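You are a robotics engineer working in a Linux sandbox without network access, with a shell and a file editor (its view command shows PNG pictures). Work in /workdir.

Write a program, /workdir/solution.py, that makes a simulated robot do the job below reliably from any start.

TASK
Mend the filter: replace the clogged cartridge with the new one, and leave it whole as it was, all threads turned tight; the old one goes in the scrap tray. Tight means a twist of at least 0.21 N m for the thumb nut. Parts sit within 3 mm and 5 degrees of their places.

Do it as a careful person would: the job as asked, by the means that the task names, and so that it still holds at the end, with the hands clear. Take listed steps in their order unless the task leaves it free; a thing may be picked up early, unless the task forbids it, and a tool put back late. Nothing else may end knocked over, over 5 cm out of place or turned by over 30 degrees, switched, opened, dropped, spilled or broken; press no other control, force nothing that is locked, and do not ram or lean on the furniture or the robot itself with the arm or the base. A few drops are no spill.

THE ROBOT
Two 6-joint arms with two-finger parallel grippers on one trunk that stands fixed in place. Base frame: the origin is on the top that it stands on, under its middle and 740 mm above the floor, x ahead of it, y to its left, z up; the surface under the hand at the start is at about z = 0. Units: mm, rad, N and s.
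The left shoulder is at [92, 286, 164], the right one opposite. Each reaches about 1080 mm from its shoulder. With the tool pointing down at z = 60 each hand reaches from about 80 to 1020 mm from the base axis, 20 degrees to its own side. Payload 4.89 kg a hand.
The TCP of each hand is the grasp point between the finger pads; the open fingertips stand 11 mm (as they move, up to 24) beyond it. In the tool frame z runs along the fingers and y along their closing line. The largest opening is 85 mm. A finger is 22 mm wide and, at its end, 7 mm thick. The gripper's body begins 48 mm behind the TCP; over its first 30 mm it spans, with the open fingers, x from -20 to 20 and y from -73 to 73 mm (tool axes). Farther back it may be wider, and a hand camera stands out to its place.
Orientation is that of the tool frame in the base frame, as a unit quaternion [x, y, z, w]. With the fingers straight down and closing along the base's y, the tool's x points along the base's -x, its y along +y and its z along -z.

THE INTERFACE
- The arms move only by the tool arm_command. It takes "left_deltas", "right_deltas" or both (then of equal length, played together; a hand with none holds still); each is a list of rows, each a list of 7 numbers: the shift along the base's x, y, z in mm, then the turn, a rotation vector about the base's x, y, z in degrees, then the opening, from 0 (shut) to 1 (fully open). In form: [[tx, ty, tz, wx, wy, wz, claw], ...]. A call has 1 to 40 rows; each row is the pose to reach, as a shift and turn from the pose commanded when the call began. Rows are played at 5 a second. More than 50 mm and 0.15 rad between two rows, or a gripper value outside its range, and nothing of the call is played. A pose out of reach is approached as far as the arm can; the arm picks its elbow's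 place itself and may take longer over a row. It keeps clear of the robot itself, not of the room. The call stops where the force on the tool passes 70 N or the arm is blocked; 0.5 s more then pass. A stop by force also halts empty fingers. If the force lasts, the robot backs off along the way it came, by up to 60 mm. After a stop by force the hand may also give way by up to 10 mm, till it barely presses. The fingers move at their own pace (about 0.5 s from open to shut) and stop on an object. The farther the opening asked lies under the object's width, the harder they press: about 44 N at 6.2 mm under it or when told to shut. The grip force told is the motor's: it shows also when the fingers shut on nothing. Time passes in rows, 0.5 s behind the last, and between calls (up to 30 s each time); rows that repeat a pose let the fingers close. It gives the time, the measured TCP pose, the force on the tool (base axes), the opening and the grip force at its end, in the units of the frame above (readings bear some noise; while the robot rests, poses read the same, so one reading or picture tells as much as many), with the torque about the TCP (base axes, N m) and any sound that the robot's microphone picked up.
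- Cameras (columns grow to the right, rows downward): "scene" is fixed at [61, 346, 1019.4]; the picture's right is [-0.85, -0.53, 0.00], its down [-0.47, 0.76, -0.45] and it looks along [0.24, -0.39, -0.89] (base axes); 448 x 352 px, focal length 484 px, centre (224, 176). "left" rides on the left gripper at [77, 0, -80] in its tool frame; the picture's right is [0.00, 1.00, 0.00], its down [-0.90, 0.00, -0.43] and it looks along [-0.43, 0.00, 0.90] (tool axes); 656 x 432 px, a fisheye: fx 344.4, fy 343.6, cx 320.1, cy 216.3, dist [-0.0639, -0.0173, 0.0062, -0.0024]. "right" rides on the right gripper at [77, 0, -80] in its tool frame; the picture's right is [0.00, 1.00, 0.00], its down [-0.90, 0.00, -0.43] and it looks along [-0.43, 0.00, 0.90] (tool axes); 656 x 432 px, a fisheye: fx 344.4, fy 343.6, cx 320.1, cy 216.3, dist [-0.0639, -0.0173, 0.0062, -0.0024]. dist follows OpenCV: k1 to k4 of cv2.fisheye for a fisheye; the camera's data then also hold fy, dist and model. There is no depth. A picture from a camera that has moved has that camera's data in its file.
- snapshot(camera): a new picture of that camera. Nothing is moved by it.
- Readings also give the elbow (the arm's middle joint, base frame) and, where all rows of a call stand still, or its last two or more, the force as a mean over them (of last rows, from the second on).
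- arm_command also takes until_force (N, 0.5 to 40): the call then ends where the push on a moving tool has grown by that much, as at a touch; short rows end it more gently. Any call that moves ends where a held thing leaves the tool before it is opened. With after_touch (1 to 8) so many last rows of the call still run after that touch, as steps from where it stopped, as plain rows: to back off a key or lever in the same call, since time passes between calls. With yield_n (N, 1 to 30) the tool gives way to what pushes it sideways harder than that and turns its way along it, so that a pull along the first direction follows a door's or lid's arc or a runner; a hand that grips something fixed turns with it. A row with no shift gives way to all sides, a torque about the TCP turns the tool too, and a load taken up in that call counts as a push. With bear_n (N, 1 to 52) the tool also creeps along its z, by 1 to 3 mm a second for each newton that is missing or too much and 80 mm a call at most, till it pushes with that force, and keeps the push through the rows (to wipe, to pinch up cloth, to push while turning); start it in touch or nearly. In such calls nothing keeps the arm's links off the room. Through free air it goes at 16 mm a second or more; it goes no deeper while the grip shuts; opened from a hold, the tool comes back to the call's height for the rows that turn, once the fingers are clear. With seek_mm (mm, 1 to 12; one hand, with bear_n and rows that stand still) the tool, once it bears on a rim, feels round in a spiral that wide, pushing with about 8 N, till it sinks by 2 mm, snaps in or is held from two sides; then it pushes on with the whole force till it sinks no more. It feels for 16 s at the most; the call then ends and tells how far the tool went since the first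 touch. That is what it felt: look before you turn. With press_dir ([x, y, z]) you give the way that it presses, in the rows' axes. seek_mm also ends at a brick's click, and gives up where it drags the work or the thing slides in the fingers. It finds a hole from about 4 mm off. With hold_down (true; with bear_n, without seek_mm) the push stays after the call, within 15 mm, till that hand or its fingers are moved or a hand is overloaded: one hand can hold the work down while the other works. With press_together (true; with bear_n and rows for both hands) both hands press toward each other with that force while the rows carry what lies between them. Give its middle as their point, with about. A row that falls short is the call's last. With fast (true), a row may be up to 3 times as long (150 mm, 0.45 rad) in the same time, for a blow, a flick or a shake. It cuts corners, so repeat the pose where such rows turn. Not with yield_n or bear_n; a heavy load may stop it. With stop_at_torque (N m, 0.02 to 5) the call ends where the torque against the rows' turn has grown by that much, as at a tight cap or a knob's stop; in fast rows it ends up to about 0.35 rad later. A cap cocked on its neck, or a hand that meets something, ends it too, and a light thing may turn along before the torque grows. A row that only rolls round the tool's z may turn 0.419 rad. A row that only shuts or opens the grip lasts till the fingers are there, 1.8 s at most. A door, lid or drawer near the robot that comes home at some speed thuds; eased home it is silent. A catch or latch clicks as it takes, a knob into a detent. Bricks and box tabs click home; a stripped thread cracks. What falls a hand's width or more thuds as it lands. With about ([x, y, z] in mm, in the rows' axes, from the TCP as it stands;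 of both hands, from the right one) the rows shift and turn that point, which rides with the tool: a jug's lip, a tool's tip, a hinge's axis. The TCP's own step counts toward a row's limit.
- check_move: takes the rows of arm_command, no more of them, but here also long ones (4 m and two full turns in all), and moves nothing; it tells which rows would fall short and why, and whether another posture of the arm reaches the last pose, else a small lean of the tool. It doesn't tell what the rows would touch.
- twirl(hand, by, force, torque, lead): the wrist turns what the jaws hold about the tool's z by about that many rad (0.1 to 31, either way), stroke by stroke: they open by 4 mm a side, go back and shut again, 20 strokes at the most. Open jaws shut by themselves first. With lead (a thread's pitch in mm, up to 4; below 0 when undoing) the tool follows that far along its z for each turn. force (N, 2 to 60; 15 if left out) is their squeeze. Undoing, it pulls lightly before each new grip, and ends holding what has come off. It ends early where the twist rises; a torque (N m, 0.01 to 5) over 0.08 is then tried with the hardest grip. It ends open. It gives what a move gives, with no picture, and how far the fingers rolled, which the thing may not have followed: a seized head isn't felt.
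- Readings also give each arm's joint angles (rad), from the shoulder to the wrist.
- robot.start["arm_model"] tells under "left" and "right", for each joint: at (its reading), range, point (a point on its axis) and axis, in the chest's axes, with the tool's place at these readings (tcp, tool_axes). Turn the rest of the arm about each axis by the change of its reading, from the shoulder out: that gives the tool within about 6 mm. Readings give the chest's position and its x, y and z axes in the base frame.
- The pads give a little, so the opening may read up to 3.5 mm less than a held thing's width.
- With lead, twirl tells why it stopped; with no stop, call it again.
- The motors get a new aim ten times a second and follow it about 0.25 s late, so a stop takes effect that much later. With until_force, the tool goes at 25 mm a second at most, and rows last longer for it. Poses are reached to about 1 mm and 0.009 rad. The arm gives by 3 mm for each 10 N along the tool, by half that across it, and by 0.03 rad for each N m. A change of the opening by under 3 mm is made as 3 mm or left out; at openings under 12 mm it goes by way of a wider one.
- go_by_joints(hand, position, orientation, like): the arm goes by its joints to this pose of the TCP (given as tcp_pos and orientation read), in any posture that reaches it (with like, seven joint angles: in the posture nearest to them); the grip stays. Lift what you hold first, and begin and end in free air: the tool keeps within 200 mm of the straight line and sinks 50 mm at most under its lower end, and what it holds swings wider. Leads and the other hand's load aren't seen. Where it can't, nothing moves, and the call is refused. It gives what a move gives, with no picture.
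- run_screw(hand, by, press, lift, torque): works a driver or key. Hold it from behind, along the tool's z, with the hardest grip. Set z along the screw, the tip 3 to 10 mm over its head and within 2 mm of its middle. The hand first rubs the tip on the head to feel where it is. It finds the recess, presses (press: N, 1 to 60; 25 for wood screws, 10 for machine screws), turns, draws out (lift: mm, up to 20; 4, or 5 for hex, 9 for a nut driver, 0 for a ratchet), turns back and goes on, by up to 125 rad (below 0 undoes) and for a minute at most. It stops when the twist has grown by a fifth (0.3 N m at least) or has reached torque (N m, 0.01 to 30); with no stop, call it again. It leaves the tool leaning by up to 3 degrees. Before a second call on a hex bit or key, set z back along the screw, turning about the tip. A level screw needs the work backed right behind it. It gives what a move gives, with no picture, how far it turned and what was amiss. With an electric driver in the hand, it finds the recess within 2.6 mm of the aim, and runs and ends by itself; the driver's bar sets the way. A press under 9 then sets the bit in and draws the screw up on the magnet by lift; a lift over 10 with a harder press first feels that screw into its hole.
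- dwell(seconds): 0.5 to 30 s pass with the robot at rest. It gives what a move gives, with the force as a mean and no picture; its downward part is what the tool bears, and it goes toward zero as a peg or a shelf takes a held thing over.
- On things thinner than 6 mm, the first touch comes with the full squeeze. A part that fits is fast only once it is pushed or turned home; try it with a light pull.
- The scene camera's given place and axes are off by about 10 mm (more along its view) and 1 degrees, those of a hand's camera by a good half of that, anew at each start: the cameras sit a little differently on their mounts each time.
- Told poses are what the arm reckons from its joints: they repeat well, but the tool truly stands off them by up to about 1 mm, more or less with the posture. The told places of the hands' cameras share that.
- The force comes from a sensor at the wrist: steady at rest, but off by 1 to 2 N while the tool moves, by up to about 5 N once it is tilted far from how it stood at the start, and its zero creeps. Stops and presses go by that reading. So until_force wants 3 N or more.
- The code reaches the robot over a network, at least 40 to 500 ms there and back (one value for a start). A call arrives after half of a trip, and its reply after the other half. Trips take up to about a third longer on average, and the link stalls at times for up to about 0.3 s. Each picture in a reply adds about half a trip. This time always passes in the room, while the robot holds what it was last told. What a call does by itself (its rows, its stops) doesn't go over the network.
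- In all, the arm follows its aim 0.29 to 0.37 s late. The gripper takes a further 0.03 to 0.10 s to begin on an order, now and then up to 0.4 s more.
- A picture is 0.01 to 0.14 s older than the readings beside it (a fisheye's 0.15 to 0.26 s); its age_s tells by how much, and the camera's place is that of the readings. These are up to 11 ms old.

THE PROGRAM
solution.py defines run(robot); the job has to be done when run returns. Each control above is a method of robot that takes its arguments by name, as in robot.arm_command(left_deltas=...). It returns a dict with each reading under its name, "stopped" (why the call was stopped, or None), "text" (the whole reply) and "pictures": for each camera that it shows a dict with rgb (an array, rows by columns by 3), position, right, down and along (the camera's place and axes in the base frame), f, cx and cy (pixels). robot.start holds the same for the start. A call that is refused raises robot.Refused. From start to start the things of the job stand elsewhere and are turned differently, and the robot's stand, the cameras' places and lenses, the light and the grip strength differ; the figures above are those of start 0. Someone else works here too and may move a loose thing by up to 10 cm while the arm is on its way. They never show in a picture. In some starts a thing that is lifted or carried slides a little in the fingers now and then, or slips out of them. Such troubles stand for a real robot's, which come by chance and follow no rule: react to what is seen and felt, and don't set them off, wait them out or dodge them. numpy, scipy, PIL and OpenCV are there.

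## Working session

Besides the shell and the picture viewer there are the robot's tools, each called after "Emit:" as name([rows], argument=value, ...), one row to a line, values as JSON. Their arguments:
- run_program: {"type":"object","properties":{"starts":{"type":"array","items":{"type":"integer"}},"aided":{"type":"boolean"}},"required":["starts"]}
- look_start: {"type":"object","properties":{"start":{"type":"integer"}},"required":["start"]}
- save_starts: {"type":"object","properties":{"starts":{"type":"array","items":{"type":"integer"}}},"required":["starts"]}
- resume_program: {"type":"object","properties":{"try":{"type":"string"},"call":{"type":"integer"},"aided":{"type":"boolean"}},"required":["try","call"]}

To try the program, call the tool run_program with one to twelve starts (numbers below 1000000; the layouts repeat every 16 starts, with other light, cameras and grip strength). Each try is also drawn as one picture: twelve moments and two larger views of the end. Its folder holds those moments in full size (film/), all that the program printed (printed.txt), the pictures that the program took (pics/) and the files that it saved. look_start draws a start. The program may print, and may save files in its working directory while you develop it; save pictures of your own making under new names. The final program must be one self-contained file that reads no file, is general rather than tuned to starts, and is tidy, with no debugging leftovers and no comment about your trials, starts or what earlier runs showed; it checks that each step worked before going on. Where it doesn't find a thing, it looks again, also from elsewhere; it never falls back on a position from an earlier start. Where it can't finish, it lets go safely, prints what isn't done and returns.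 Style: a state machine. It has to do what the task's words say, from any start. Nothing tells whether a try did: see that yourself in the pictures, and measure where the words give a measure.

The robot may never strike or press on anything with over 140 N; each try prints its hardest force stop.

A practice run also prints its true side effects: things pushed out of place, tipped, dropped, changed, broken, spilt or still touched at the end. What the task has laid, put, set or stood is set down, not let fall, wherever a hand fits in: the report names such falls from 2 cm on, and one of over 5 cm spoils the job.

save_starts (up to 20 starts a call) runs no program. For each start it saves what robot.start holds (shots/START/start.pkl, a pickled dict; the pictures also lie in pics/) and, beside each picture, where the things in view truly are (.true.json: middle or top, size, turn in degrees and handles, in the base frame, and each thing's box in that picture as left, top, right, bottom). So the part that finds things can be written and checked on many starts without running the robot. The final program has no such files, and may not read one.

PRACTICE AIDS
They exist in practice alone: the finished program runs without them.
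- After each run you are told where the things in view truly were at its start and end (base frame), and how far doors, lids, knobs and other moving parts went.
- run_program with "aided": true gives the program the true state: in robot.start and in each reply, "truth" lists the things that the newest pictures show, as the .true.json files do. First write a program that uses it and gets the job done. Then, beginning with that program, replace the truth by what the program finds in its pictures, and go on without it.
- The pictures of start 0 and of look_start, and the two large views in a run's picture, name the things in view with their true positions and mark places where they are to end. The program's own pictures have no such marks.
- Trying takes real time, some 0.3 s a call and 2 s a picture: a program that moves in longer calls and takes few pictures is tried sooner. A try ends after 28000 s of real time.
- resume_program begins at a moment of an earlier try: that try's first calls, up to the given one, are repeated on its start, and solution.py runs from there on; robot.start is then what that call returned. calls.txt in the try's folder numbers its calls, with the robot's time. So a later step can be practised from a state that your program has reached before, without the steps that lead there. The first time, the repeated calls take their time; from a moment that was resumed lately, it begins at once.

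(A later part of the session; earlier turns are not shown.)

View /workdir/pics/scenes0.png

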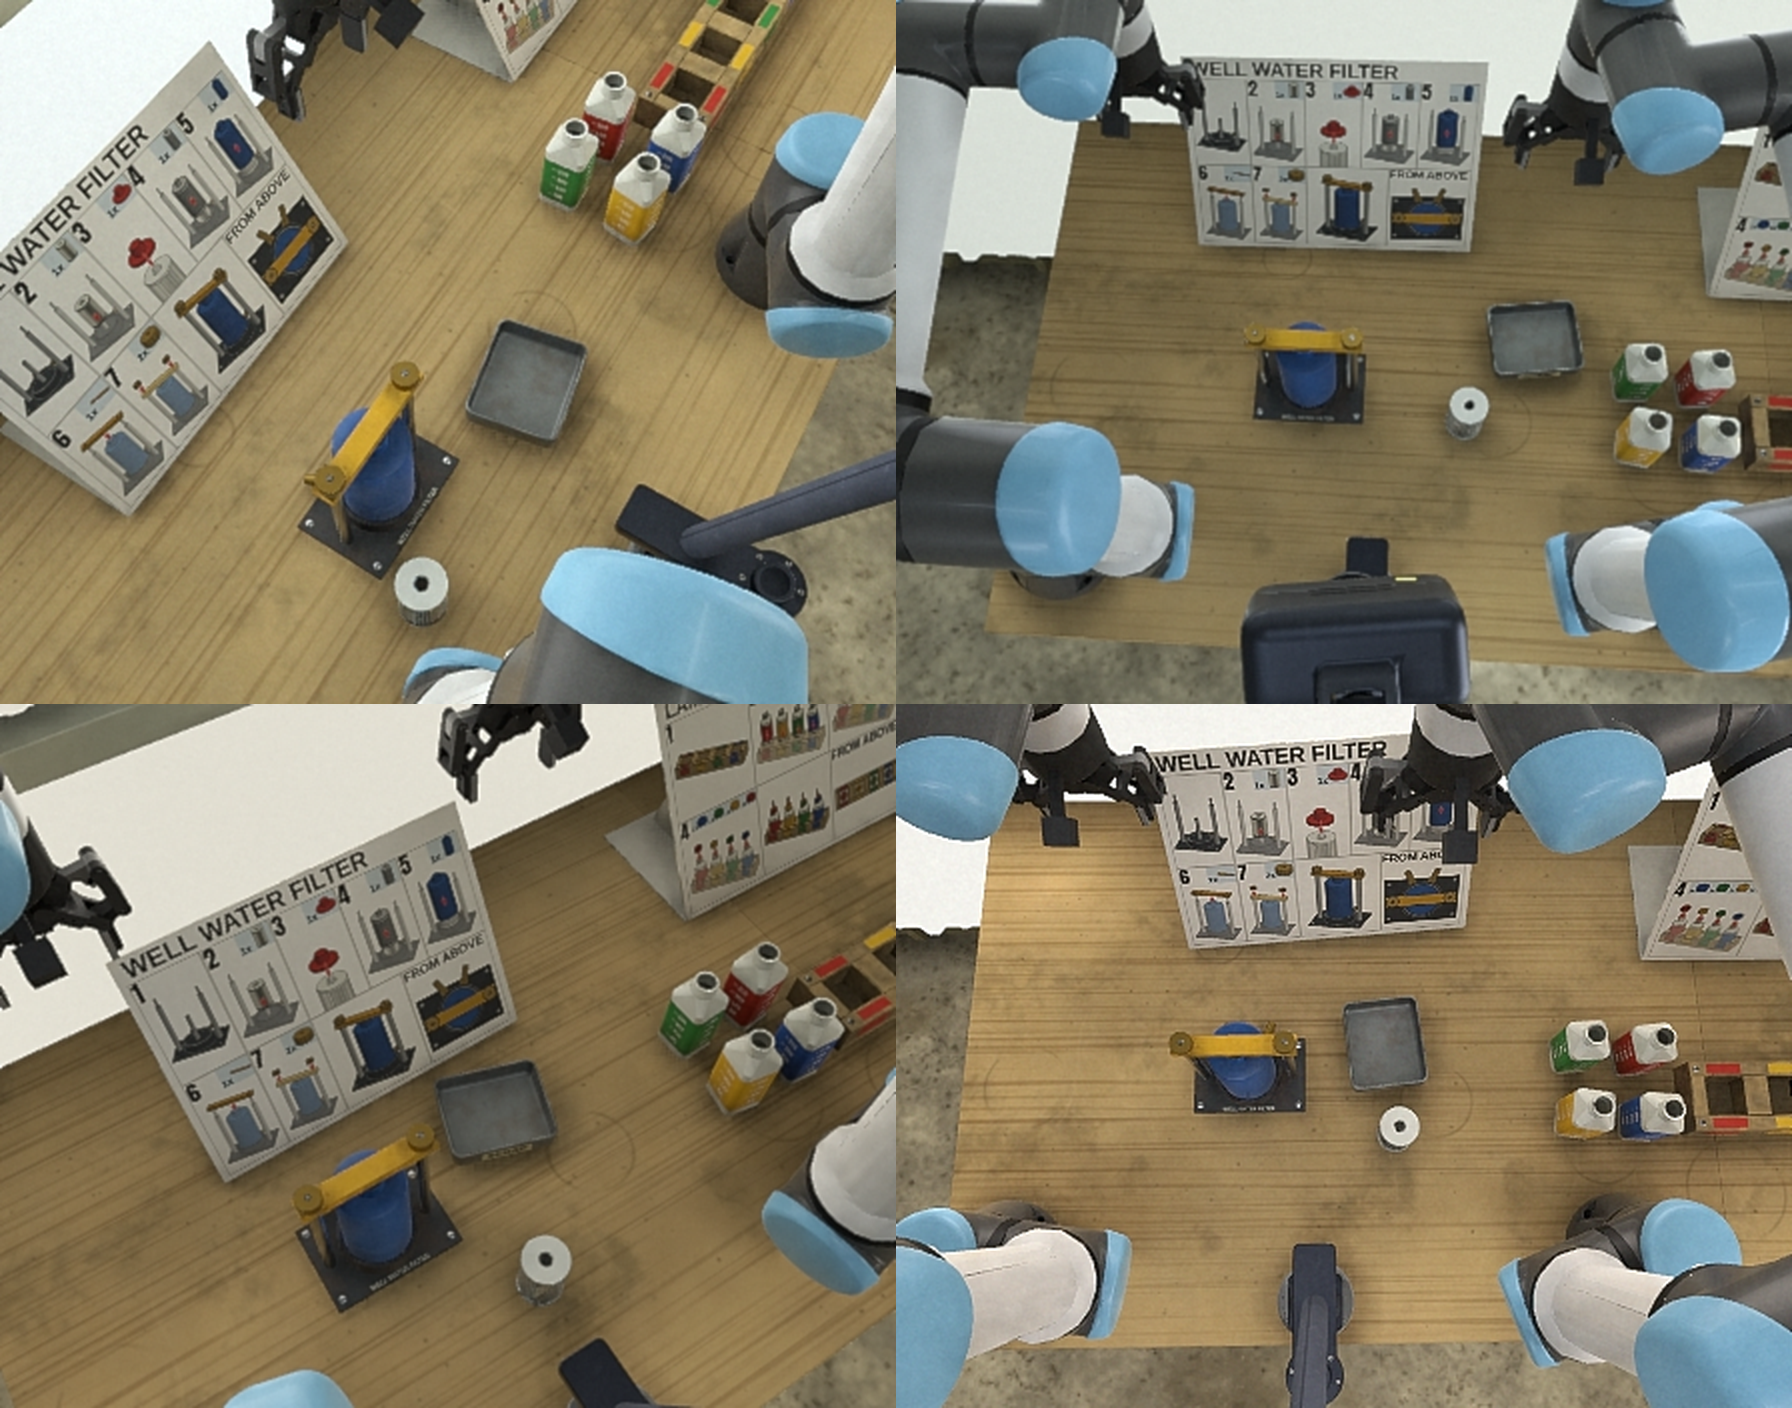

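View /workdir/pics/scenes1.png

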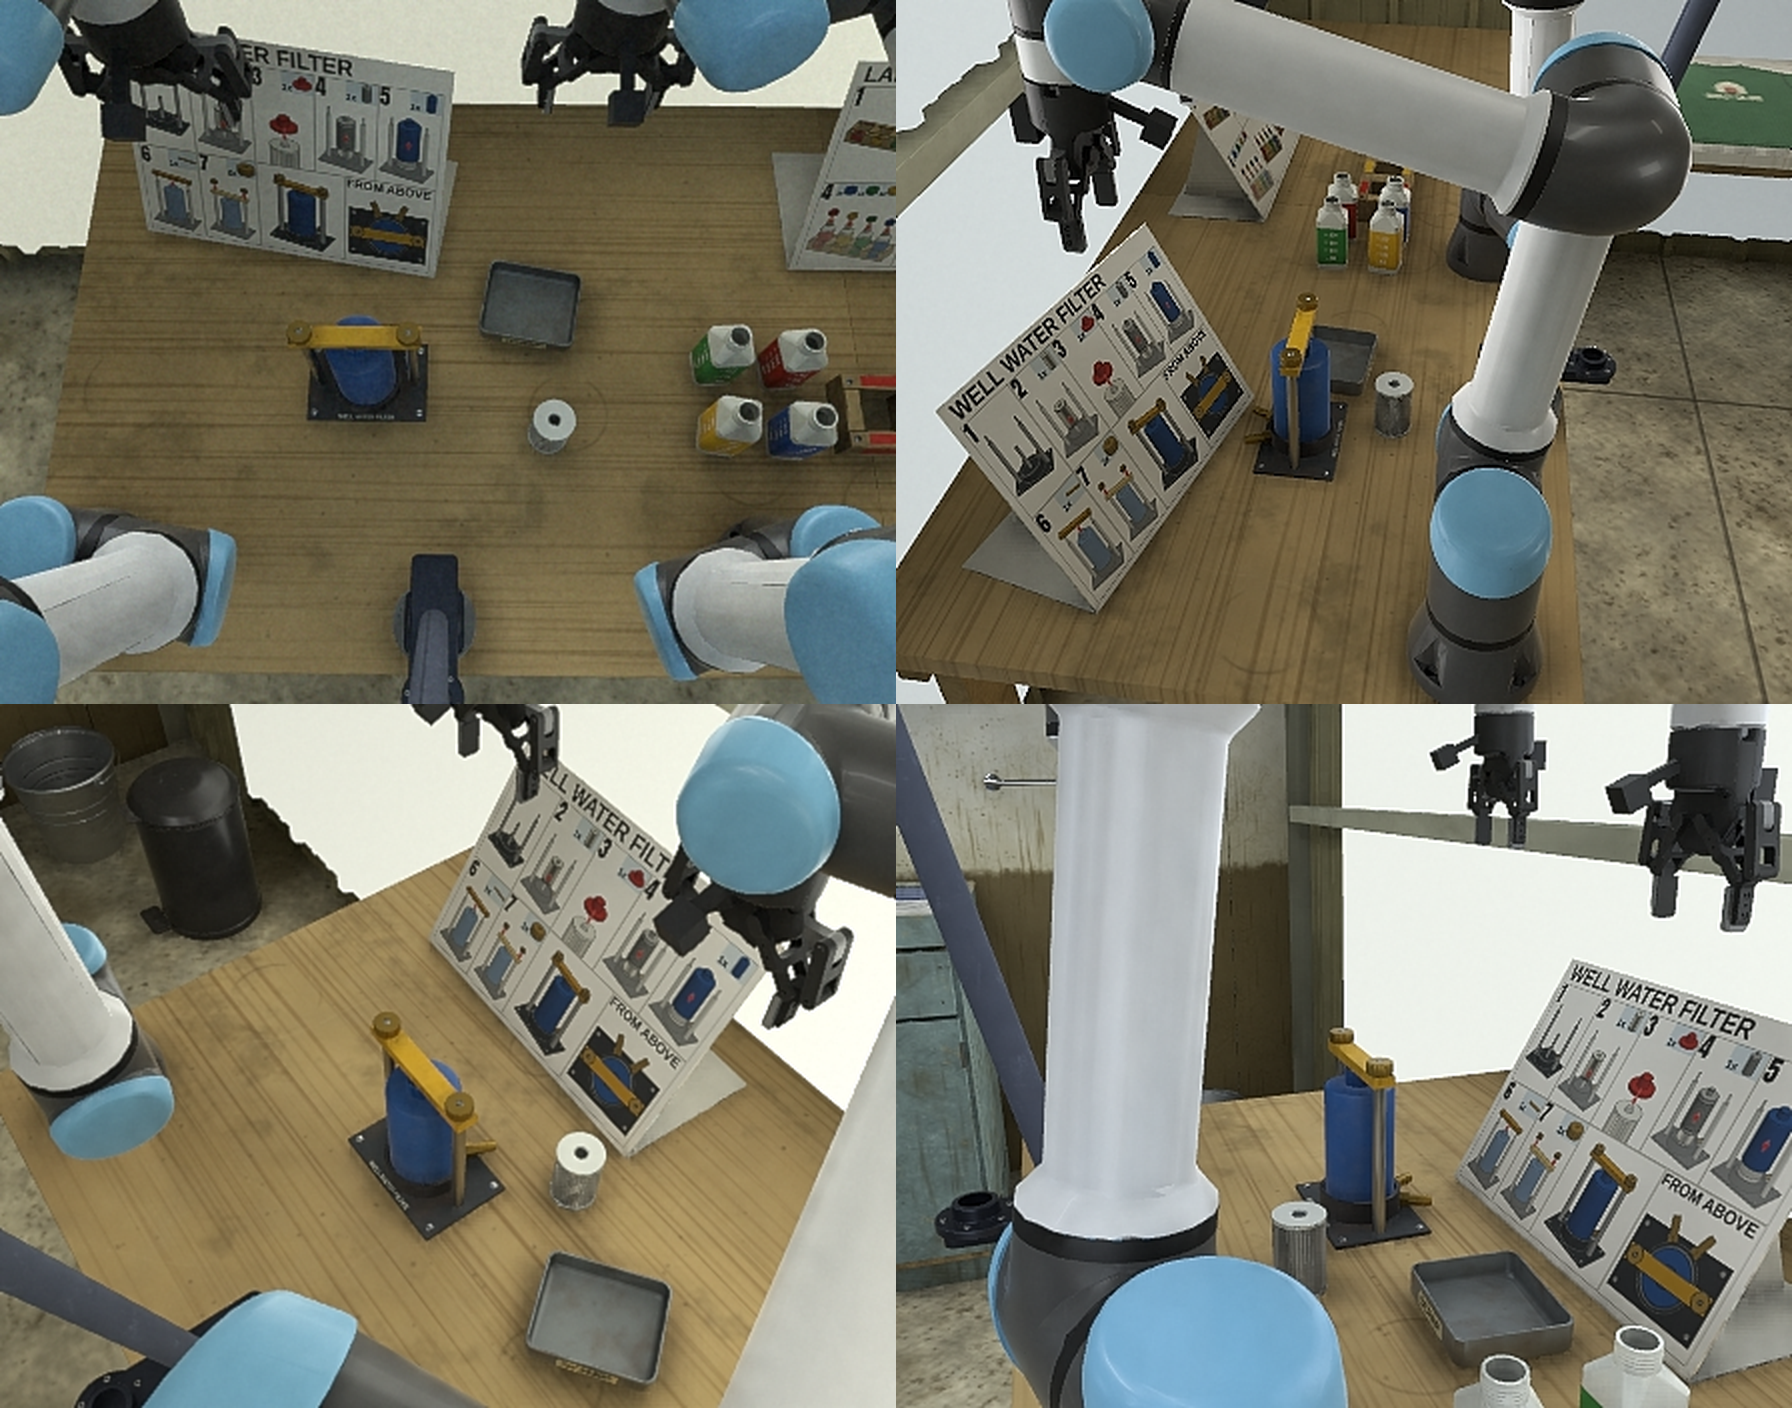

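View /workdir/pics/scenes2.png

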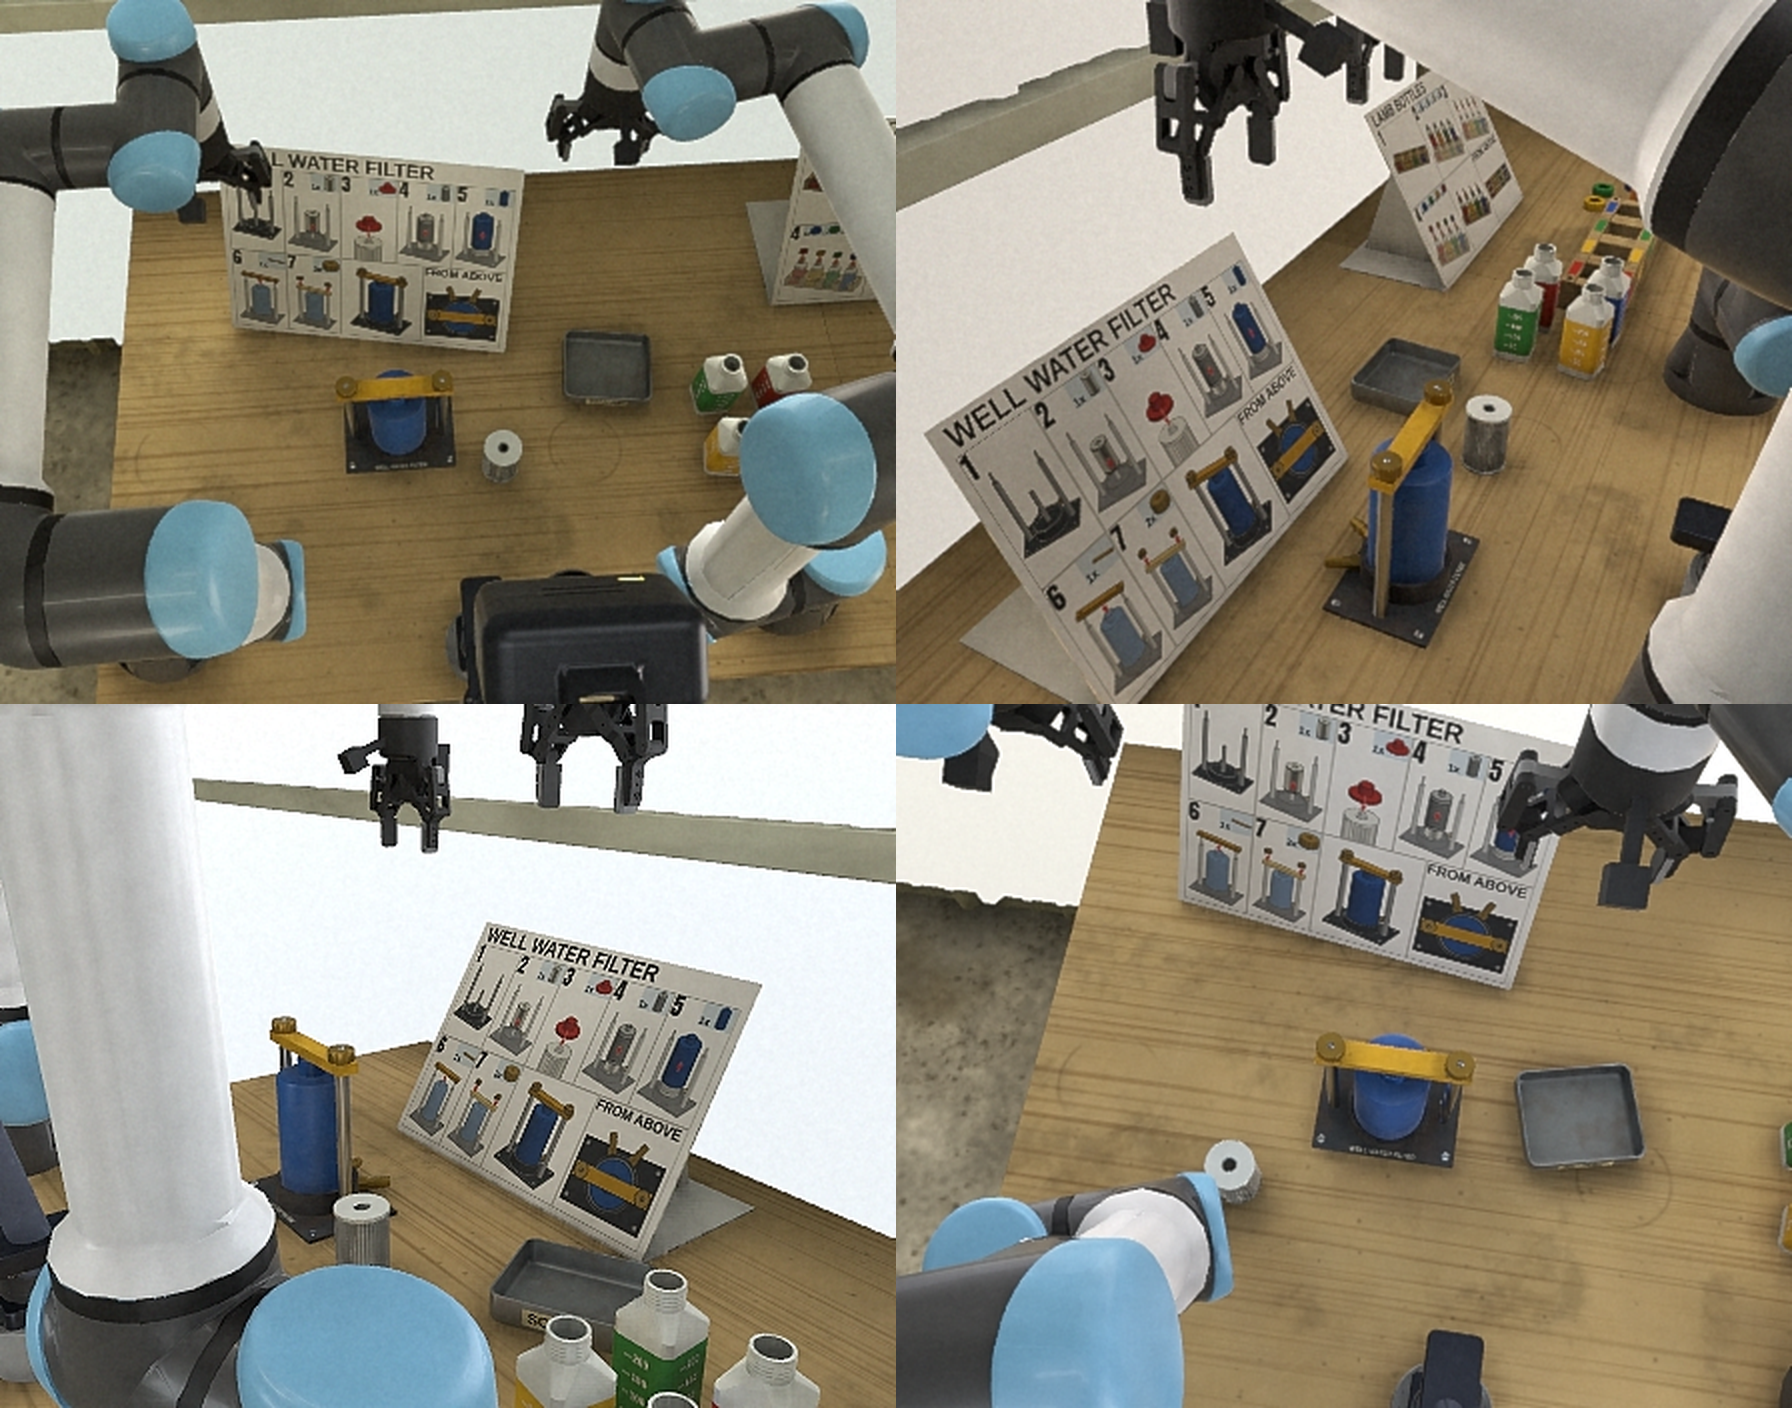

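View /workdir/pics/scenes3.png

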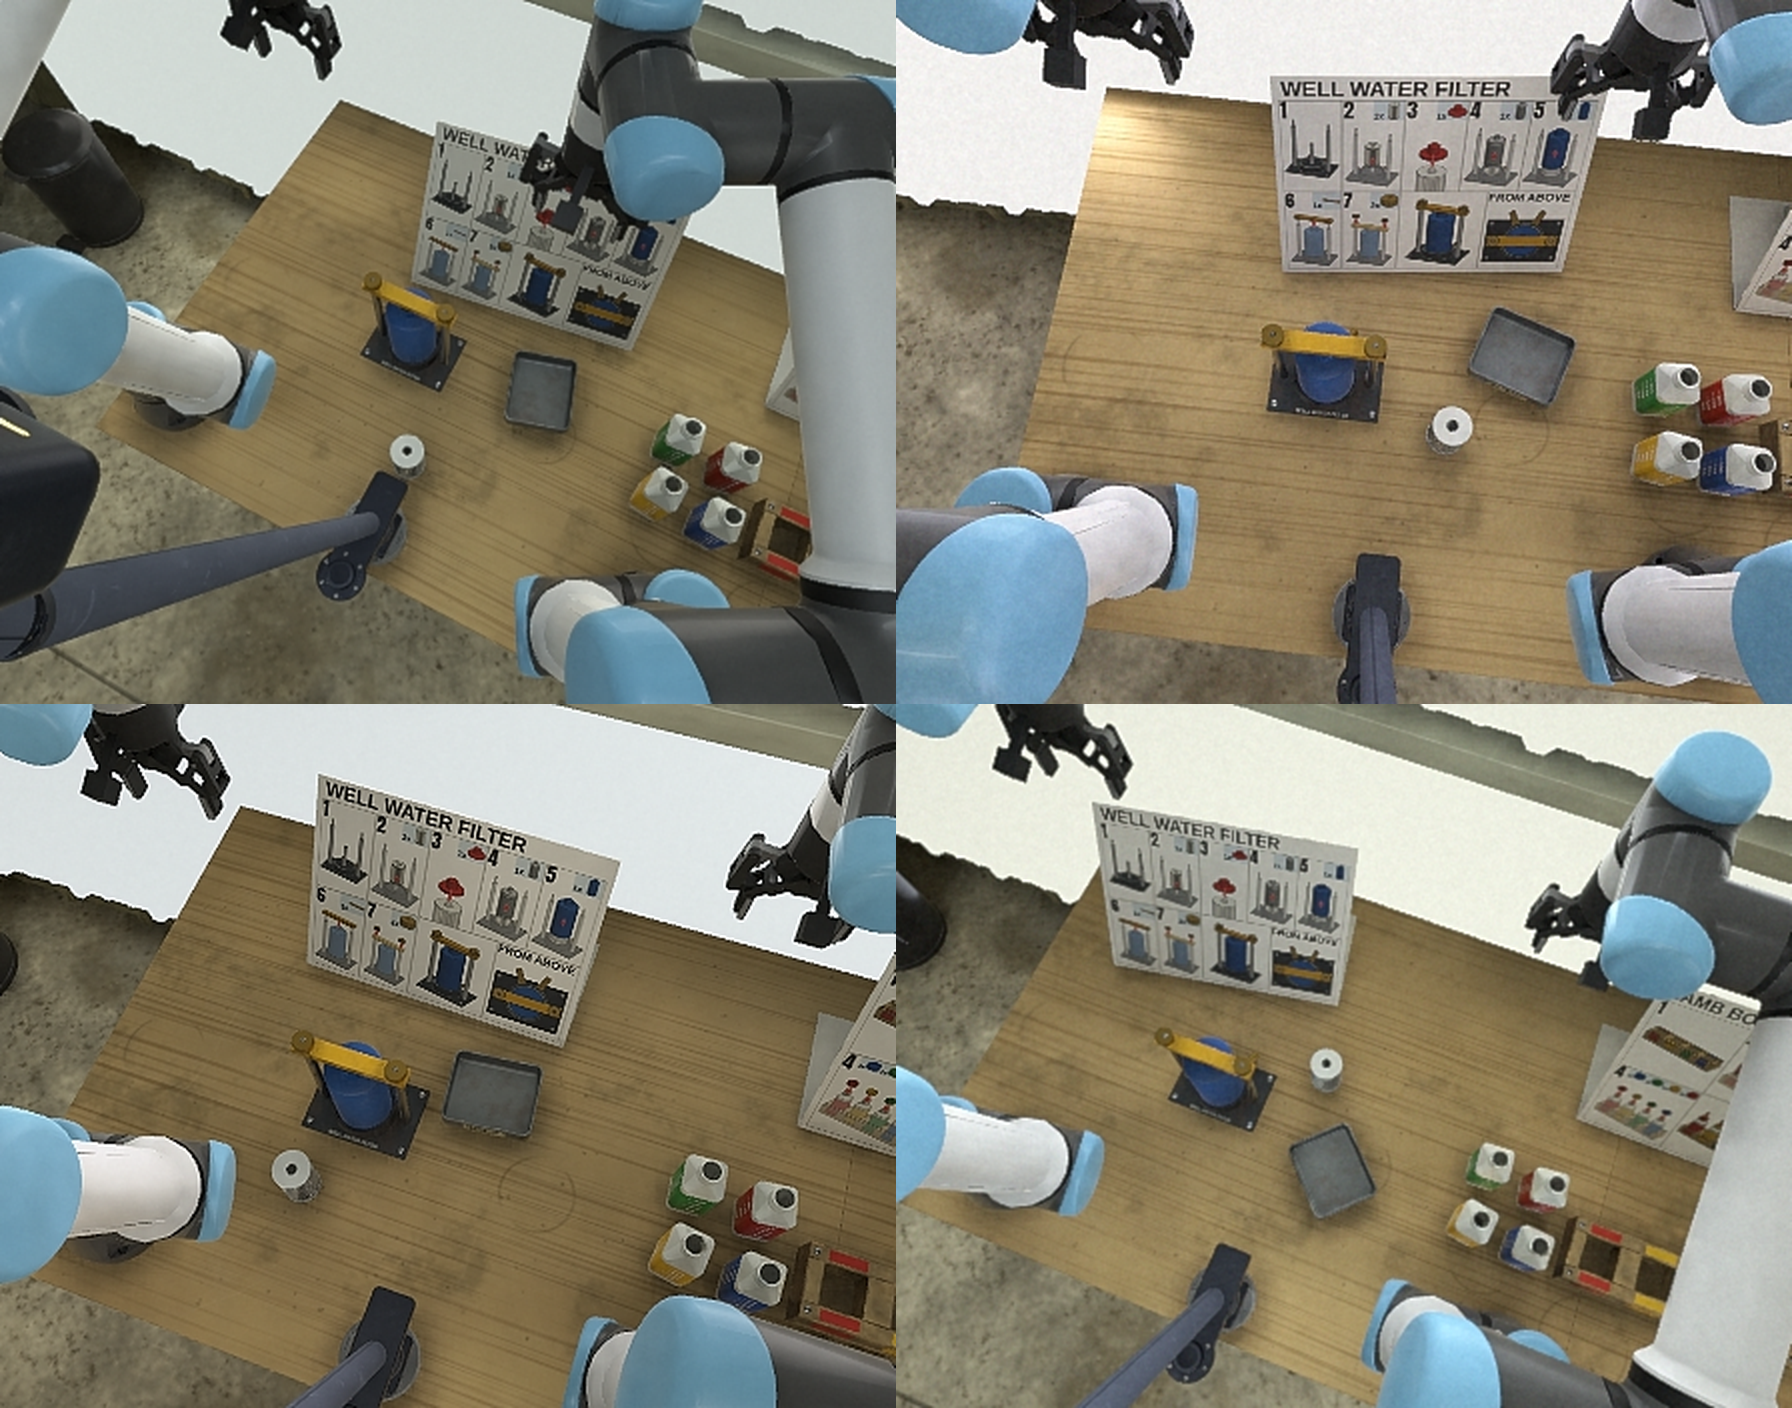

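```bash
cd /workdir; python3 -c "
import json,pickle
for s in range(16):
    T={}
    for c in ['scene','left','right']:
        for t in json.load(open(f'shots/{s}/pics/000_{c}.true.json'))['things']:
            T[(t['name'],tuple(t.get('centre',t.get('top'))))]=t
    d=pickle.load(open(f'shots/{s}/start.pkl','rb'))
    print(s, d['left_tcp_pos'], d['right_tcp_pos'], d['pictures']['scene']['position'], d['pictures']['scene']['f'], d['chest position'])
    for k,t in T.items(): print('    ',k,t['size'],t['yaw'])
"
```

```text
0 [493.5, 386.8, 357.6] [466.8, -91.7, 397.8] [  61.   346.  1019.4] 483.6 [0.0, 0.1, 164.0]
     ('new cartridge', (206.0, 170.0, 40.0)) [52.0, 52.0, 80.0] -67.0
     ('blue filter bell', (310.0, 95.0, 98.0)) [78.0, 78.0, 148.0] -90.0
     ('yellow yoke', (310.0, 95.0, 179.0)) [152.0, 24.0, 12.0] -90.0
     ('thumb nut', (310.0, 157.0, 191.0)) [28.0, 28.0, 13.0] -90.0
     ('thumb nut', (310.0, 33.0, 191.0)) [28.0, 28.0, 13.0] -90.0
     ('scrap tray', (238.0, -102.0, 4.0)) [120.0, 100.0] -79.0
     ('filter leaflet', (621.0, 53.0, 133.0)) [420.0, 193.0, 265.0] -90.0
1 [487.0, 278.8, 405.8] [432.4, -195.4, 436.8] [-159.6   -7.2 1350.5] 483.6 [-0.0, 0.1, 164.0]
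     ('new cartridge', (266.0, -130.0, 40.0)) [52.0, 52.0, 80.0] -146.0
     ('blue filter bell', (310.0, 95.0, 98.0)) [78.0, 78.0, 148.0] -90.0
     ('yellow yoke', (310.0, 95.0, 179.0)) [152.0, 24.0, 12.0] -90.0
     ('thumb nut', (310.0, 157.0, 191.0)) [28.0, 28.0, 13.0] -90.0
     ('thumb nut', (310.0, 33.0, 191.0)) [28.0, 28.0, 13.0] -90.0
     ('scrap tray', (394.0, -230.0, 4.0)) [120.0, 100.0] -83.0
     ('filter leaflet', (634.0, 76.0, 133.0)) [420.0, 193.0, 265.0] -89.0
     ('scrap tray', (394.0, -230.0, 15.0)) [130.0, 110.0, 30.0] -83.0
     ('green bottle', (335.0, -370.0, 64.0)) [52.0, 52.0, 128.0] -87.0
2 [499.5, 255.4, 412.1] [523.8, -201.1, 379.9] [ -44.6  207.5 1013.8] 461.3 [0.0, -0.0, 164.0]
     ('new cartridge', (169.0, -31.0, 40.0)) [52.0, 52.0, 80.0] 118.0
     ('blue filter bell', (310.0, 95.0, 98.0)) [78.0, 78.0, 148.0] -90.0
     ('yellow yoke', (310.0, 95.0, 179.0)) [152.0, 24.0, 12.0] -90.0
     ('thumb nut', (310.0, 157.0, 191.0)) [28.0, 28.0, 13.0] -90.0
     ('thumb nut', (310.0, 33.0, 191.0)) [28.0, 28.0, 13.0] -90.0
     ('scrap tray', (369.0, -100.0, 4.0)) [120.0, 100.0] -108.0
     ('filter leaflet', (562.0, 9.0, 133.0)) [420.0, 193.0, 265.0] -89.0
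     ('green bottle', (335.0, -370.0, 64.0)) [52.0, 52.0, 128.0] -87.0
     ('scrap tray', (369.0, -100.0, 15.0)) [130.0, 110.0, 30.0] -108.0
3 [518.0, 215.8, 355.2] [457.9, -123.7, 432.4] [  89.2  -25.3 1046.7] 364.9 [0.0, -0.1, 164.1]
     ('new cartridge', (223.0, -113.0, 40.0)) [52.0, 52.0, 80.0] 161.0
     ('blue filter bell', (310.0, 95.0, 98.0)) [78.0, 78.0, 148.0] -90.0
     ('yellow yoke', (310.0, 95.0, 179.0)) [152.0, 24.0, 12.0] -90.0
     ('thumb nut', (310.0, 157.0, 191.0)) [28.0, 28.0, 13.0] -90.0
     ('thumb nut', (310.0, 33.0, 191.0)) [28.0, 28.0, 13.0] -90.0
     ('scrap tray', (352.0, -100.0, 4.0)) [120.0, 100.0] 6.0
     ('filter leaflet', (617.0, -12.0, 133.0)) [420.0, 193.0, 265.0] -85.0
     ('scrap tray', (352.0, -100.0, 15.0)) [130.0, 110.0, 30.0] 6.0
4 [417.1, 226.1, 458.6] [450.9, -147.4, 435.0] [ 5.0000e-01 -1.4400e+01  1.0591e+03] 412.8 [-0.1, -0.2, 164.1]
     ('new cartridge', (240.0, -146.0, 40.0)) [52.0, 52.0, 80.0] 129.0
     ('blue filter bell', (310.0, 95.0, 98.0)) [78.0, 78.0, 148.0] -90.0
     ('yellow yoke', (310.0, 95.0, 179.0)) [152.0, 24.0, 12.0] -90.0
     ('thumb nut', (310.0, 157.0, 191.0)) [28.0, 28.0, 13.0] -90.0
     ('thumb nut', (310.0, 33.0, 191.0)) [28.0, 28.0, 13.0] -90.0
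     ('scrap tray', (418.0, -125.0, 4.0)) [120.0, 100.0] -100.0
     ('filter leaflet', (594.0, 199.0, 133.0)) [420.0, 193.0, 265.0] -100.0
     ('scrap tray', (418.0, -125.0, 15.0)) [130.0, 110.0, 30.0] -100.0
5 [478.7, 291.3, 450.3] [468.9, -76.9, 444.9] [ 119.8 1095.6  924.7] 483.6 [-0.1, -0.2, 164.0]
     ('new cartridge', (187.0, 52.0, 40.0)) [52.0, 52.0, 80.0] -84.0
     ('blue filter bell', (310.0, 95.0, 98.0)) [78.0, 78.0, 148.0] -90.0
     ('yellow yoke', (310.0, 95.0, 179.0)) [152.0, 24.0, 12.0] -90.0
     ('thumb nut', (310.0, 157.0, 191.0)) [28.0, 28.0, 13.0] -90.0
     ('thumb nut', (310.0, 33.0, 191.0)) [28.0, 28.0, 13.0] -90.0
     ('scrap tray', (286.0, -71.0, 4.0)) [120.0, 100.0] -95.0
     ('filter leaflet', (538.0, 202.0, 133.0)) [420.0, 193.0, 265.0] -104.0
6 [506.6, 241.5, 368.7] [463.5, -102.7, 396.9] [  -2.5 -362.   924.8] 464.2 [0.0, 0.3, 164.1]
     ('new cartridge', (426.0, -29.0, 40.0)) [52.0, 52.0, 80.0] -171.0
     ('blue filter bell', (310.0, 95.0, 98.0)) [78.0, 78.0, 148.0] -90.0
     ('yellow yoke', (310.0, 95.0, 179.0)) [152.0, 24.0, 12.0] -90.0
     ('thumb nut', (310.0, 157.0, 191.0)) [28.0, 28.0, 13.0] -90.0
     ('thumb nut', (310.0, 33.0, 191.0)) [28.0, 28.0, 13.0] -90.0
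     ('scrap tray', (343.0, -162.0, 4.0)) [120.0, 100.0] -54.0
     ('filter leaflet', (606.0, 172.0, 133.0)) [420.0, 193.0, 265.0] -93.0
     ('scrap tray', (343.0, -162.0, 15.0)) [130.0, 110.0, 30.0] -54.0
7 [570.7, 289.4, 399.4] [546.1, -128.2, 357.8] [   9.3 -764.1  462.3] 441.8 [0.1, -0.0, 163.9]
     ('new cartridge', (202.0, -41.0, 40.0)) [52.0, 52.0, 80.0] 13.0
     ('blue filter bell', (310.0, 95.0, 98.0)) [78.0, 78.0, 148.0] -90.0
     ('yellow yoke', (310.0, 95.0, 179.0)) [152.0, 24.0, 12.0] -90.0
     ('thumb nut', (310.0, 157.0, 191.0)) [28.0, 28.0, 13.0] -90.0
     ('thumb nut', (310.0, 33.0, 191.0)) [28.0, 28.0, 13.0] -90.0
     ('scrap tray', (347.0, -148.0, 4.0)) [120.0, 100.0] -94.0
     ('filter leaflet', (549.0, -71.0, 133.0)) [420.0, 193.0, 265.0] -89.0
     ('scrap tray', (347.0, -148.0, 15.0)) [130.0, 110.0, 30.0] -94.0
     ('green bottle', (335.0, -370.0, 64.0)) [52.0, 52.0, 128.0] -87.0
8 [479.8, 290.9, 379.9] [531.8, -179.6, 368.6] [-181.1   78.2 1345. ] 483.6 [-0.1, 0.0, 164.0]
     ('new cartridge', (252.0, -48.0, 40.0)) [52.0, 52.0, 80.0] -117.0
     ('blue filter bell', (310.0, 95.0, 98.0)) [78.0, 78.0, 148.0] -90.0
     ('yellow yoke', (310.0, 95.0, 179.0)) [152.0, 24.0, 12.0] -90.0
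     ('thumb nut', (310.0, 157.0, 191.0)) [28.0, 28.0, 13.0] -90.0
     ('thumb nut', (310.0, 33.0, 191.0)) [28.0, 28.0, 13.0] -90.0
     ('scrap tray', (389.0, -220.0, 4.0)) [120.0, 100.0] -98.0
     ('filter leaflet', (561.0, 119.0, 133.0)) [420.0, 193.0, 265.0] -100.0
     ('scrap tray', (389.0, -220.0, 15.0)) [130.0, 110.0, 30.0] -98.0
     ('green bottle', (335.0, -370.0, 64.0)) [52.0, 52.0, 128.0] -87.0
9 [443.4, 169.1, 443.3] [456.0, -130.4, 432.3] [ 81.6 727.8 702.6] 459.2 [-0.0, -0.0, 163.9]
     ('new cartridge', (296.0, -117.0, 40.0)) [52.0, 52.0, 80.0] -44.0
     ('blue filter bell', (310.0, 95.0, 98.0)) [78.0, 78.0, 148.0] -90.0
     ('yellow yoke', (310.0, 95.0, 179.0)) [152.0, 24.0, 12.0] -90.0
     ('thumb nut', (310.0, 157.0, 191.0)) [28.0, 28.0, 13.0] -90.0
     ('thumb nut', (310.0, 33.0, 191.0)) [28.0, 28.0, 13.0] -90.0
     ('scrap tray', (440.0, -222.0, 4.0)) [120.0, 100.0] -92.0
     ('filter leaflet', (548.0, 157.0, 133.0)) [420.0, 193.0, 265.0] -93.0
     ('scrap tray', (440.0, -222.0, 15.0)) [130.0, 110.0, 30.0] -92.0
10 [554.2, 267.6, 371.3] [449.4, -150.5, 444.3] [-131.9 -712.9  481.6] 451.4 [-0.1, -0.1, 164.0]
     ('new cartridge', (266.0, -73.0, 40.0)) [52.0, 52.0, 80.0] 44.0
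     ('blue filter bell', (310.0, 95.0, 98.0)) [78.0, 78.0, 148.0] -90.0
     ('yellow yoke', (310.0, 95.0, 179.0)) [152.0, 24.0, 12.0] -90.0
     ('thumb nut', (310.0, 157.0, 191.0)) [28.0, 28.0, 13.0] -90.0
     ('thumb nut', (310.0, 33.0, 191.0)) [28.0, 28.0, 13.0] -90.0
     ('scrap tray', (398.0, -223.0, 4.0)) [120.0, 100.0] -62.0
     ('filter leaflet', (593.0, 0.0, 133.0)) [420.0, 193.0, 265.0] -89.0
     ('scrap tray', (398.0, -223.0, 15.0)) [130.0, 110.0, 30.0] -62.0
11 [446.3, 410.6, 398.7] [387.8, -26.3, 454.1] [  12.9   91.9 1049.4] 477.5 [0.1, 0.0, 164.0]
     ('new cartridge', (206.0, 249.0, 40.0)) [52.0, 52.0, 80.0] -80.0
     ('blue filter bell', (310.0, 95.0, 98.0)) [78.0, 78.0, 148.0] -90.0
     ('yellow yoke', (310.0, 95.0, 179.0)) [152.0, 24.0, 12.0] -90.0
     ('thumb nut', (310.0, 157.0, 191.0)) [28.0, 28.0, 13.0] -90.0
     ('thumb nut', (310.0, 33.0, 191.0)) [28.0, 28.0, 13.0] -90.0
     ('scrap tray', (331.0, -115.0, 4.0)) [120.0, 100.0] -77.0
     ('filter leaflet', (604.0, 167.0, 133.0)) [420.0, 193.0, 265.0] -98.0
12 [453.0, 330.9, 424.6] [373.9, -103.4, 441.7] [ -81.7 -161.8 1043.6] 322.6 [-0.0, -0.2, 163.8]
     ('new cartridge', (122.0, 5.0, 40.0)) [52.0, 52.0, 80.0] -131.0
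     ('blue filter bell', (310.0, 95.0, 98.0)) [78.0, 78.0, 148.0] -90.0
     ('yellow yoke', (310.0, 95.0, 179.0)) [152.0, 24.0, 12.0] -90.0
     ('thumb nut', (310.0, 157.0, 191.0)) [28.0, 28.0, 13.0] -90.0
     ('thumb nut', (310.0, 33.0, 191.0)) [28.0, 28.0, 13.0] -90.0
     ('scrap tray', (330.0, -140.0, 4.0)) [120.0, 100.0] -165.0
     ('filter leaflet', (548.0, -34.0, 133.0)) [420.0, 193.0, 265.0] -83.0
     ('scrap tray', (330.0, -140.0, 15.0)) [130.0, 110.0, 30.0] -165.0
13 [474.5, 298.8, 455.6] [531.1, -180.1, 381.4] [  58.4   39.1 1056.2] 371.7 [0.2, 0.0, 163.9]
     ('new cartridge', (248.0, -81.0, 40.0)) [52.0, 52.0, 80.0] 156.0
     ('blue filter bell', (310.0, 95.0, 98.0)) [78.0, 78.0, 148.0] -90.0
     ('yellow yoke', (310.0, 95.0, 179.0)) [152.0, 24.0, 12.0] -90.0
     ('thumb nut', (310.0, 157.0, 191.0)) [28.0, 28.0, 13.0] -90.0
     ('thumb nut', (310.0, 33.0, 191.0)) [28.0, 28.0, 13.0] -90.0
     ('scrap tray', (372.0, -180.0, 4.0)) [120.0, 100.0] -109.0
     ('filter leaflet', (587.0, -17.0, 133.0)) [420.0, 193.0, 265.0] -83.0
     ('scrap tray', (372.0, -180.0, 15.0)) [130.0, 110.0, 30.0] -109.0
     ('green bottle', (335.0, -370.0, 64.0)) [52.0, 52.0, 128.0] -87.0
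14 [458.3, 381.3, 411.0] [513.5, -282.5, 411.1] [ -18.6 -125.7 1098.9] 406.0 [-0.1, 0.2, 164.0]
     ('new cartridge', (177.0, 188.0, 40.0)) [52.0, 52.0, 80.0] 142.0
     ('blue filter bell', (310.0, 145.0, 98.0)) [78.0, 78.0, 148.0] -90.0
     ('yellow yoke', (310.0, 145.0, 179.0)) [152.0, 24.0, 12.0] -90.0
     ('thumb nut', (310.0, 207.0, 191.0)) [28.0, 28.0, 13.0] -90.0
     ('thumb nut', (310.0, 83.0, 191.0)) [28.0, 28.0, 13.0] -90.0
     ('scrap tray', (384.0, -22.0, 4.0)) [120.0, 100.0] -84.0
     ('green bottle', (335.0, -320.0, 64.0)) [52.0, 52.0, 128.0] -87.0
     ('red bottle', (330.0, -410.0, 64.0)) [52.0, 52.0, 128.0] -84.0
     ('filter leaflet', (595.0, 111.0, 133.0)) [420.0, 193.0, 265.0] -92.0
15 [512.7, 350.0, 450.8] [513.4, -282.0, 434.0] [  70.2 -142.6 1092. ] 328.5 [0.1, 0.1, 164.0]
     ('new cartridge', (393.0, -16.0, 40.0)) [52.0, 52.0, 80.0] -45.0
     ('blue filter bell', (310.0, 145.0, 98.0)) [78.0, 78.0, 148.0] -90.0
     ('yellow yoke', (310.0, 145.0, 179.0)) [152.0, 24.0, 12.0] -90.0
     ('thumb nut', (310.0, 207.0, 191.0)) [28.0, 28.0, 13.0] -90.0
     ('thumb nut', (310.0, 83.0, 191.0)) [28.0, 28.0, 13.0] -90.0
     ('scrap tray', (244.0, -86.0, 4.0)) [120.0, 100.0] -135.0
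     ('filter leaflet', (584.0, 240.0, 133.0)) [420.0, 193.0, 265.0] -80.0
     ('green bottle', (335.0, -320.0, 64.0)) [52.0, 52.0, 128.0] -87.0
     ('red bottle', (330.0, -410.0, 64.0)) [52.0, 52.0, 128.0] -84.0
```

```bash
mkdir -p /workdir/dev; cd /workdir; cat > dev/base.py <<'EOF'
import numpy as np
from scipy.spatial.transform import Rotation as Rot

DOWN = Rot.from_quat([0, 1, 0, 0])

def down(yaw_deg=0.0, pitch_deg=0.0):
    return Rot.from_euler('z', yaw_deg, degrees=True) * Rot.from_euler('y', -pitch_deg, degrees=True) * DOWN

class Arm:
    def __init__(self, robot, side):
        self.robot, self.side = robot, side
        self.r = robot.start
        self.claw = min(1.0, self.r[side + '_opening'] / 85.0)
    def get(self, k): return np.array(self.r[self.side + '_' + k])
    @property
    def pos(self): return self.get('tcp_pos')
    @property
    def rot(self): return Rot.from_quat(self.get('orientation'))
    def cmd(self, rows, **kw):
        self.r = self.robot.arm_command(**{self.side + '_deltas': [[float(v) for v in r] for r in rows]}, **kw)
        return self.r
    def move(self, pos=None, rot=None, claw=None, step=40.0, astep=0.14, hold=0, **kw):
        p0, r0 = self.pos, self.rot
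        d = np.zeros(3) if pos is None else np.array(pos, float) - p0
        w = np.zeros(3) if rot is None else (rot * r0.inv()).as_rotvec()
        if claw is not None: self.claw = claw
        n = int(max(1, np.ceil(np.linalg.norm(d) / step), np.ceil(np.linalg.norm(w) / astep)))
        n = min(n, 40 - hold)
        rows = [[*(d * (i + 1) / n), *np.degrees(w * (i + 1) / n), self.claw] for i in range(n)]
        rows += [rows[-1]] * hold
        return self.cmd(rows, **kw)
    def show(self, tag=''):
        e = (self.rot * DOWN.inv()).as_euler('xyz', degrees=True)
        print(tag, 't', self.r['t'], 'pos', self.pos, 'eul', e.round(2), 'F', self.get('contact_force'), 'M', self.get('moment'), 'open', self.get('opening'), 'gf', self.get('grasp_force'), 'stop', self.r['stopped'])
EOF
cat > dev/e1.py <<'EOF'
def run(robot):
    L = Arm(robot, 'left'); R = Arm(robot, 'right')
    print([m for m in dir(robot) if not m.startswith('_')])
    r = R.move([450, -300, 400]); print(r['text']); print(r.keys(), r['pictures'].keys())
    for y in (170, 53, -60):
        L.move([500, y, 290], down(0, 25)); L.show()
        r = robot.snapshot(camera='left'); 
    print(r['text']); print(r.keys())
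    L.move([500, 53, 330], down(0, 0))
    for p, yaw, pit in [([310, 95, 300], 0, 0), ([310, 95, 230], 0, 0), ([220, 95, 250], 0, 20), ([190, 95, 200], 0, 30)]:
        L.move(p, down(yaw, pit)); L.show()
        robot.snapshot(camera='left')
EOF
cat dev/base.py dev/e1.py > solution.py
```

```text
(no output)
```

Emit:
run_program(starts=[0], aided=true)

```text
start 0: the program ran to its end; ended at 16 s after 16 calls; force stops 0; side effects: none; picture: runs/003_start0/film.png
truly, at the start (base frame, mm): new cartridge middle [206.0, 170.0, 40.0], turned -67.0 degrees; blue filter bell middle [310.0, 95.0, 98.0], turned -90.0 degrees; yellow yoke middle [310.0, 95.0, 179.0], turned -90.0 degrees; thumb nut middle [310.0, 157.0, 191.0], turned -90.0 degrees; thumb nut middle [310.0, 33.0, 191.0], turned -90.0 degrees; scrap tray top [238.0, -102.0, 4.0], turned -79.0 degrees; filter leaflet middle [621.0, 53.0, 133.0], turned -90.0 degrees
truly, at the end (base frame, mm): new cartridge middle [206.0, 170.0, 40.0], turned -67.0 degrees; blue filter bell middle [310.0, 95.0, 98.0], turned -90.0 degrees; yellow yoke middle [310.0, 95.0, 179.0], turned -90.0 degrees; thumb nut middle [310.0, 157.0, 191.0], turned -90.0 degrees; thumb nut middle [310.0, 33.0, 191.0], turned -90.0 degrees; scrap tray top [238.0, -102.0, 4.0], turned -79.0 degrees; scrap tray middle [238.0, -102.0, 15.0], turned -79.0 degrees; green bottle middle [335.0, -370.0, 64.0], turned -87.0 degrees; red bottle middle [330.0, -460.0, 64.0], turned -84.0 degrees; yellow bottle middle [240.0, -370.0, 64.0], turned -99.0 degrees; blue bottle middle [235.0, -460.0, 64.0], turned -94.0 degrees; filter leaflet middle [621.0, 53.0, 133.0], turned -90.0 degrees
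['Refused', 'start']
t: 2.0
left_tcp_pos: [493.5, 386.7, 357.6]
left_orientation: [-0.001, 1.0, 0.0, 0.0]
left_contact_force: [0.5, 0.1, 0.0]
left_moment: [-0.01, 0.06, 0.0]
left_opening: 85.1
left_grasp_force: 0.0
left_joint angles: [-0.236, -0.185, 0.0, 1.71, 1.527, 1.571, -0.236]
left_elbow: [-14.1, 395.0, 582.0]
right_tcp_pos: [449.4, -299.8, 400.2]
right_orientation: [0.0, 1.0, 0.001, 0.002]
right_contact_force: [0.7, 0.1, -0.3]
right_moment: [-0.01, 0.12, -0.02]
right_opening: 85.1
right_grasp_force: 0.2
right_joint angles: [-0.037, -0.244, 0.0, 1.646, 1.405, 1.569, -0.037]
right_elbow: [-42.1, -409.1, 576.1]
right joints allow a turn about the tool's z of: [2.967, -2.967]
chest position: [0.0, 0.1, 164.0]
chest axes: [[1.0, -0.0001, 0.0], [0.0001, 1.0, 0.0], [0.0, 0.0, 1.0]]
dict_keys(['stopped', 'text', 't', 'left_tcp_pos', 'left_orientation', 'left_contact_force', 'left_moment', 'left_opening', 'left_grasp_force', 'left_joint angles', 'left_elbow', 'right_tcp_pos', 'right_orientation', 'right_contact_force', 'right_moment', 'right_opening', 'right_grasp_force', 'right_joint angles', 'right_elbow', "right joints allow a turn about the tool's z of", 'chest position', 'chest axes', 'truth', 'pictures']) dict_keys([])
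 t 4.0 pos [500.1 169.8 290.4] eul [  0.12 -24.71  -0.03] F [0.3 0.1 0.7] M [0.01 0.07 0.  ] open 85.1 gf 0.1 stop None
 t 5.7 pos [499.7  53.  289. ] eul [ -0.03 -25.41   0.12] F [0.6 1.  0.6] M [-0.11  0.12 -0.07] open 85.1 gf 0.1 stop None
 t 7.5 pos [499.8 -60.4 291. ] eul [  0.05 -24.96  -0.25] F [-0.1  0.9  0.2] M [-0.08  0.   -0.06] open 85.1 gf 0.2 stop None
taken
dict_keys(['stopped', 'text', 'taken', 'truth', 'pictures'])
 t 11.3 pos [310.5  94.8 299. ] eul [0.   0.11 0.23] F [ 0.4  0.7 -0.2] M [-0.08  0.05 -0.01] open 85.1 gf 0.1 stop None
 t 12.8 pos [310.2  95.1 230.5] eul [ 0.34 -0.11 -0.34] F [0.4 1.1 0.4] M [-0.15  0.05  0.01] open 85.1 gf 0.1 stop None
 t 14.5 pos [220.4  95.3 250.1] eul [ -0.16 -20.15   0.26] F [0.6 1.1 1.3] M [-0.12  0.13 -0.05] open 85.1 gf 0.0 stop None
 t 16.0 pos [190.1  94.7 200.6] eul [ -0.19 -29.91  -0.19] F [-0.5  1.1  0.7] M [-0.1   0.01 -0.09] open 85.1 gf 0.1 stop None
```

```bash
cd /workdir; ls -R runs/003_start0; cat runs/003_start0/calls.txt
```

```text
runs/003_start0:
calls.txt
film
film.png
pics
printed.txt
solution.py

runs/003_start0/film:
00_0s.png
01_0s.png
02_6s.png
03_6s.png
04_6s.png
05_6s.png
06_11s.png
07_11s.png
08_11s.png
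09_11s.png
10_16s.png
11_16s.png

runs/003_start0/pics:
000_left.json
000_left.png
000_right.json
000_right.png
000_scene.json
000_scene.png
003_left.json
003_left.png
006_left.json
006_left.png
008_left.json
008_left.png
012_left.json
012_left.png
014_left.json
014_left.png
016_left.json
016_left.png
018_left.json
018_left.png
1 2.0 s arm_command
2 4.0 s arm_command
3 4.2 s snapshot
4 5.7 s arm_command
5 5.9 s snapshot
6 7.5 s arm_command
7 7.7 s snapshot
8 9.4 s arm_command
9 11.3 s arm_command
10 11.5 s snapshot
11 12.8 s arm_command
12 13.0 s snapshot
13 14.5 s arm_command
14 14.7 s snapshot
15 16.0 s arm_command
16 16.2 s snapshot
```

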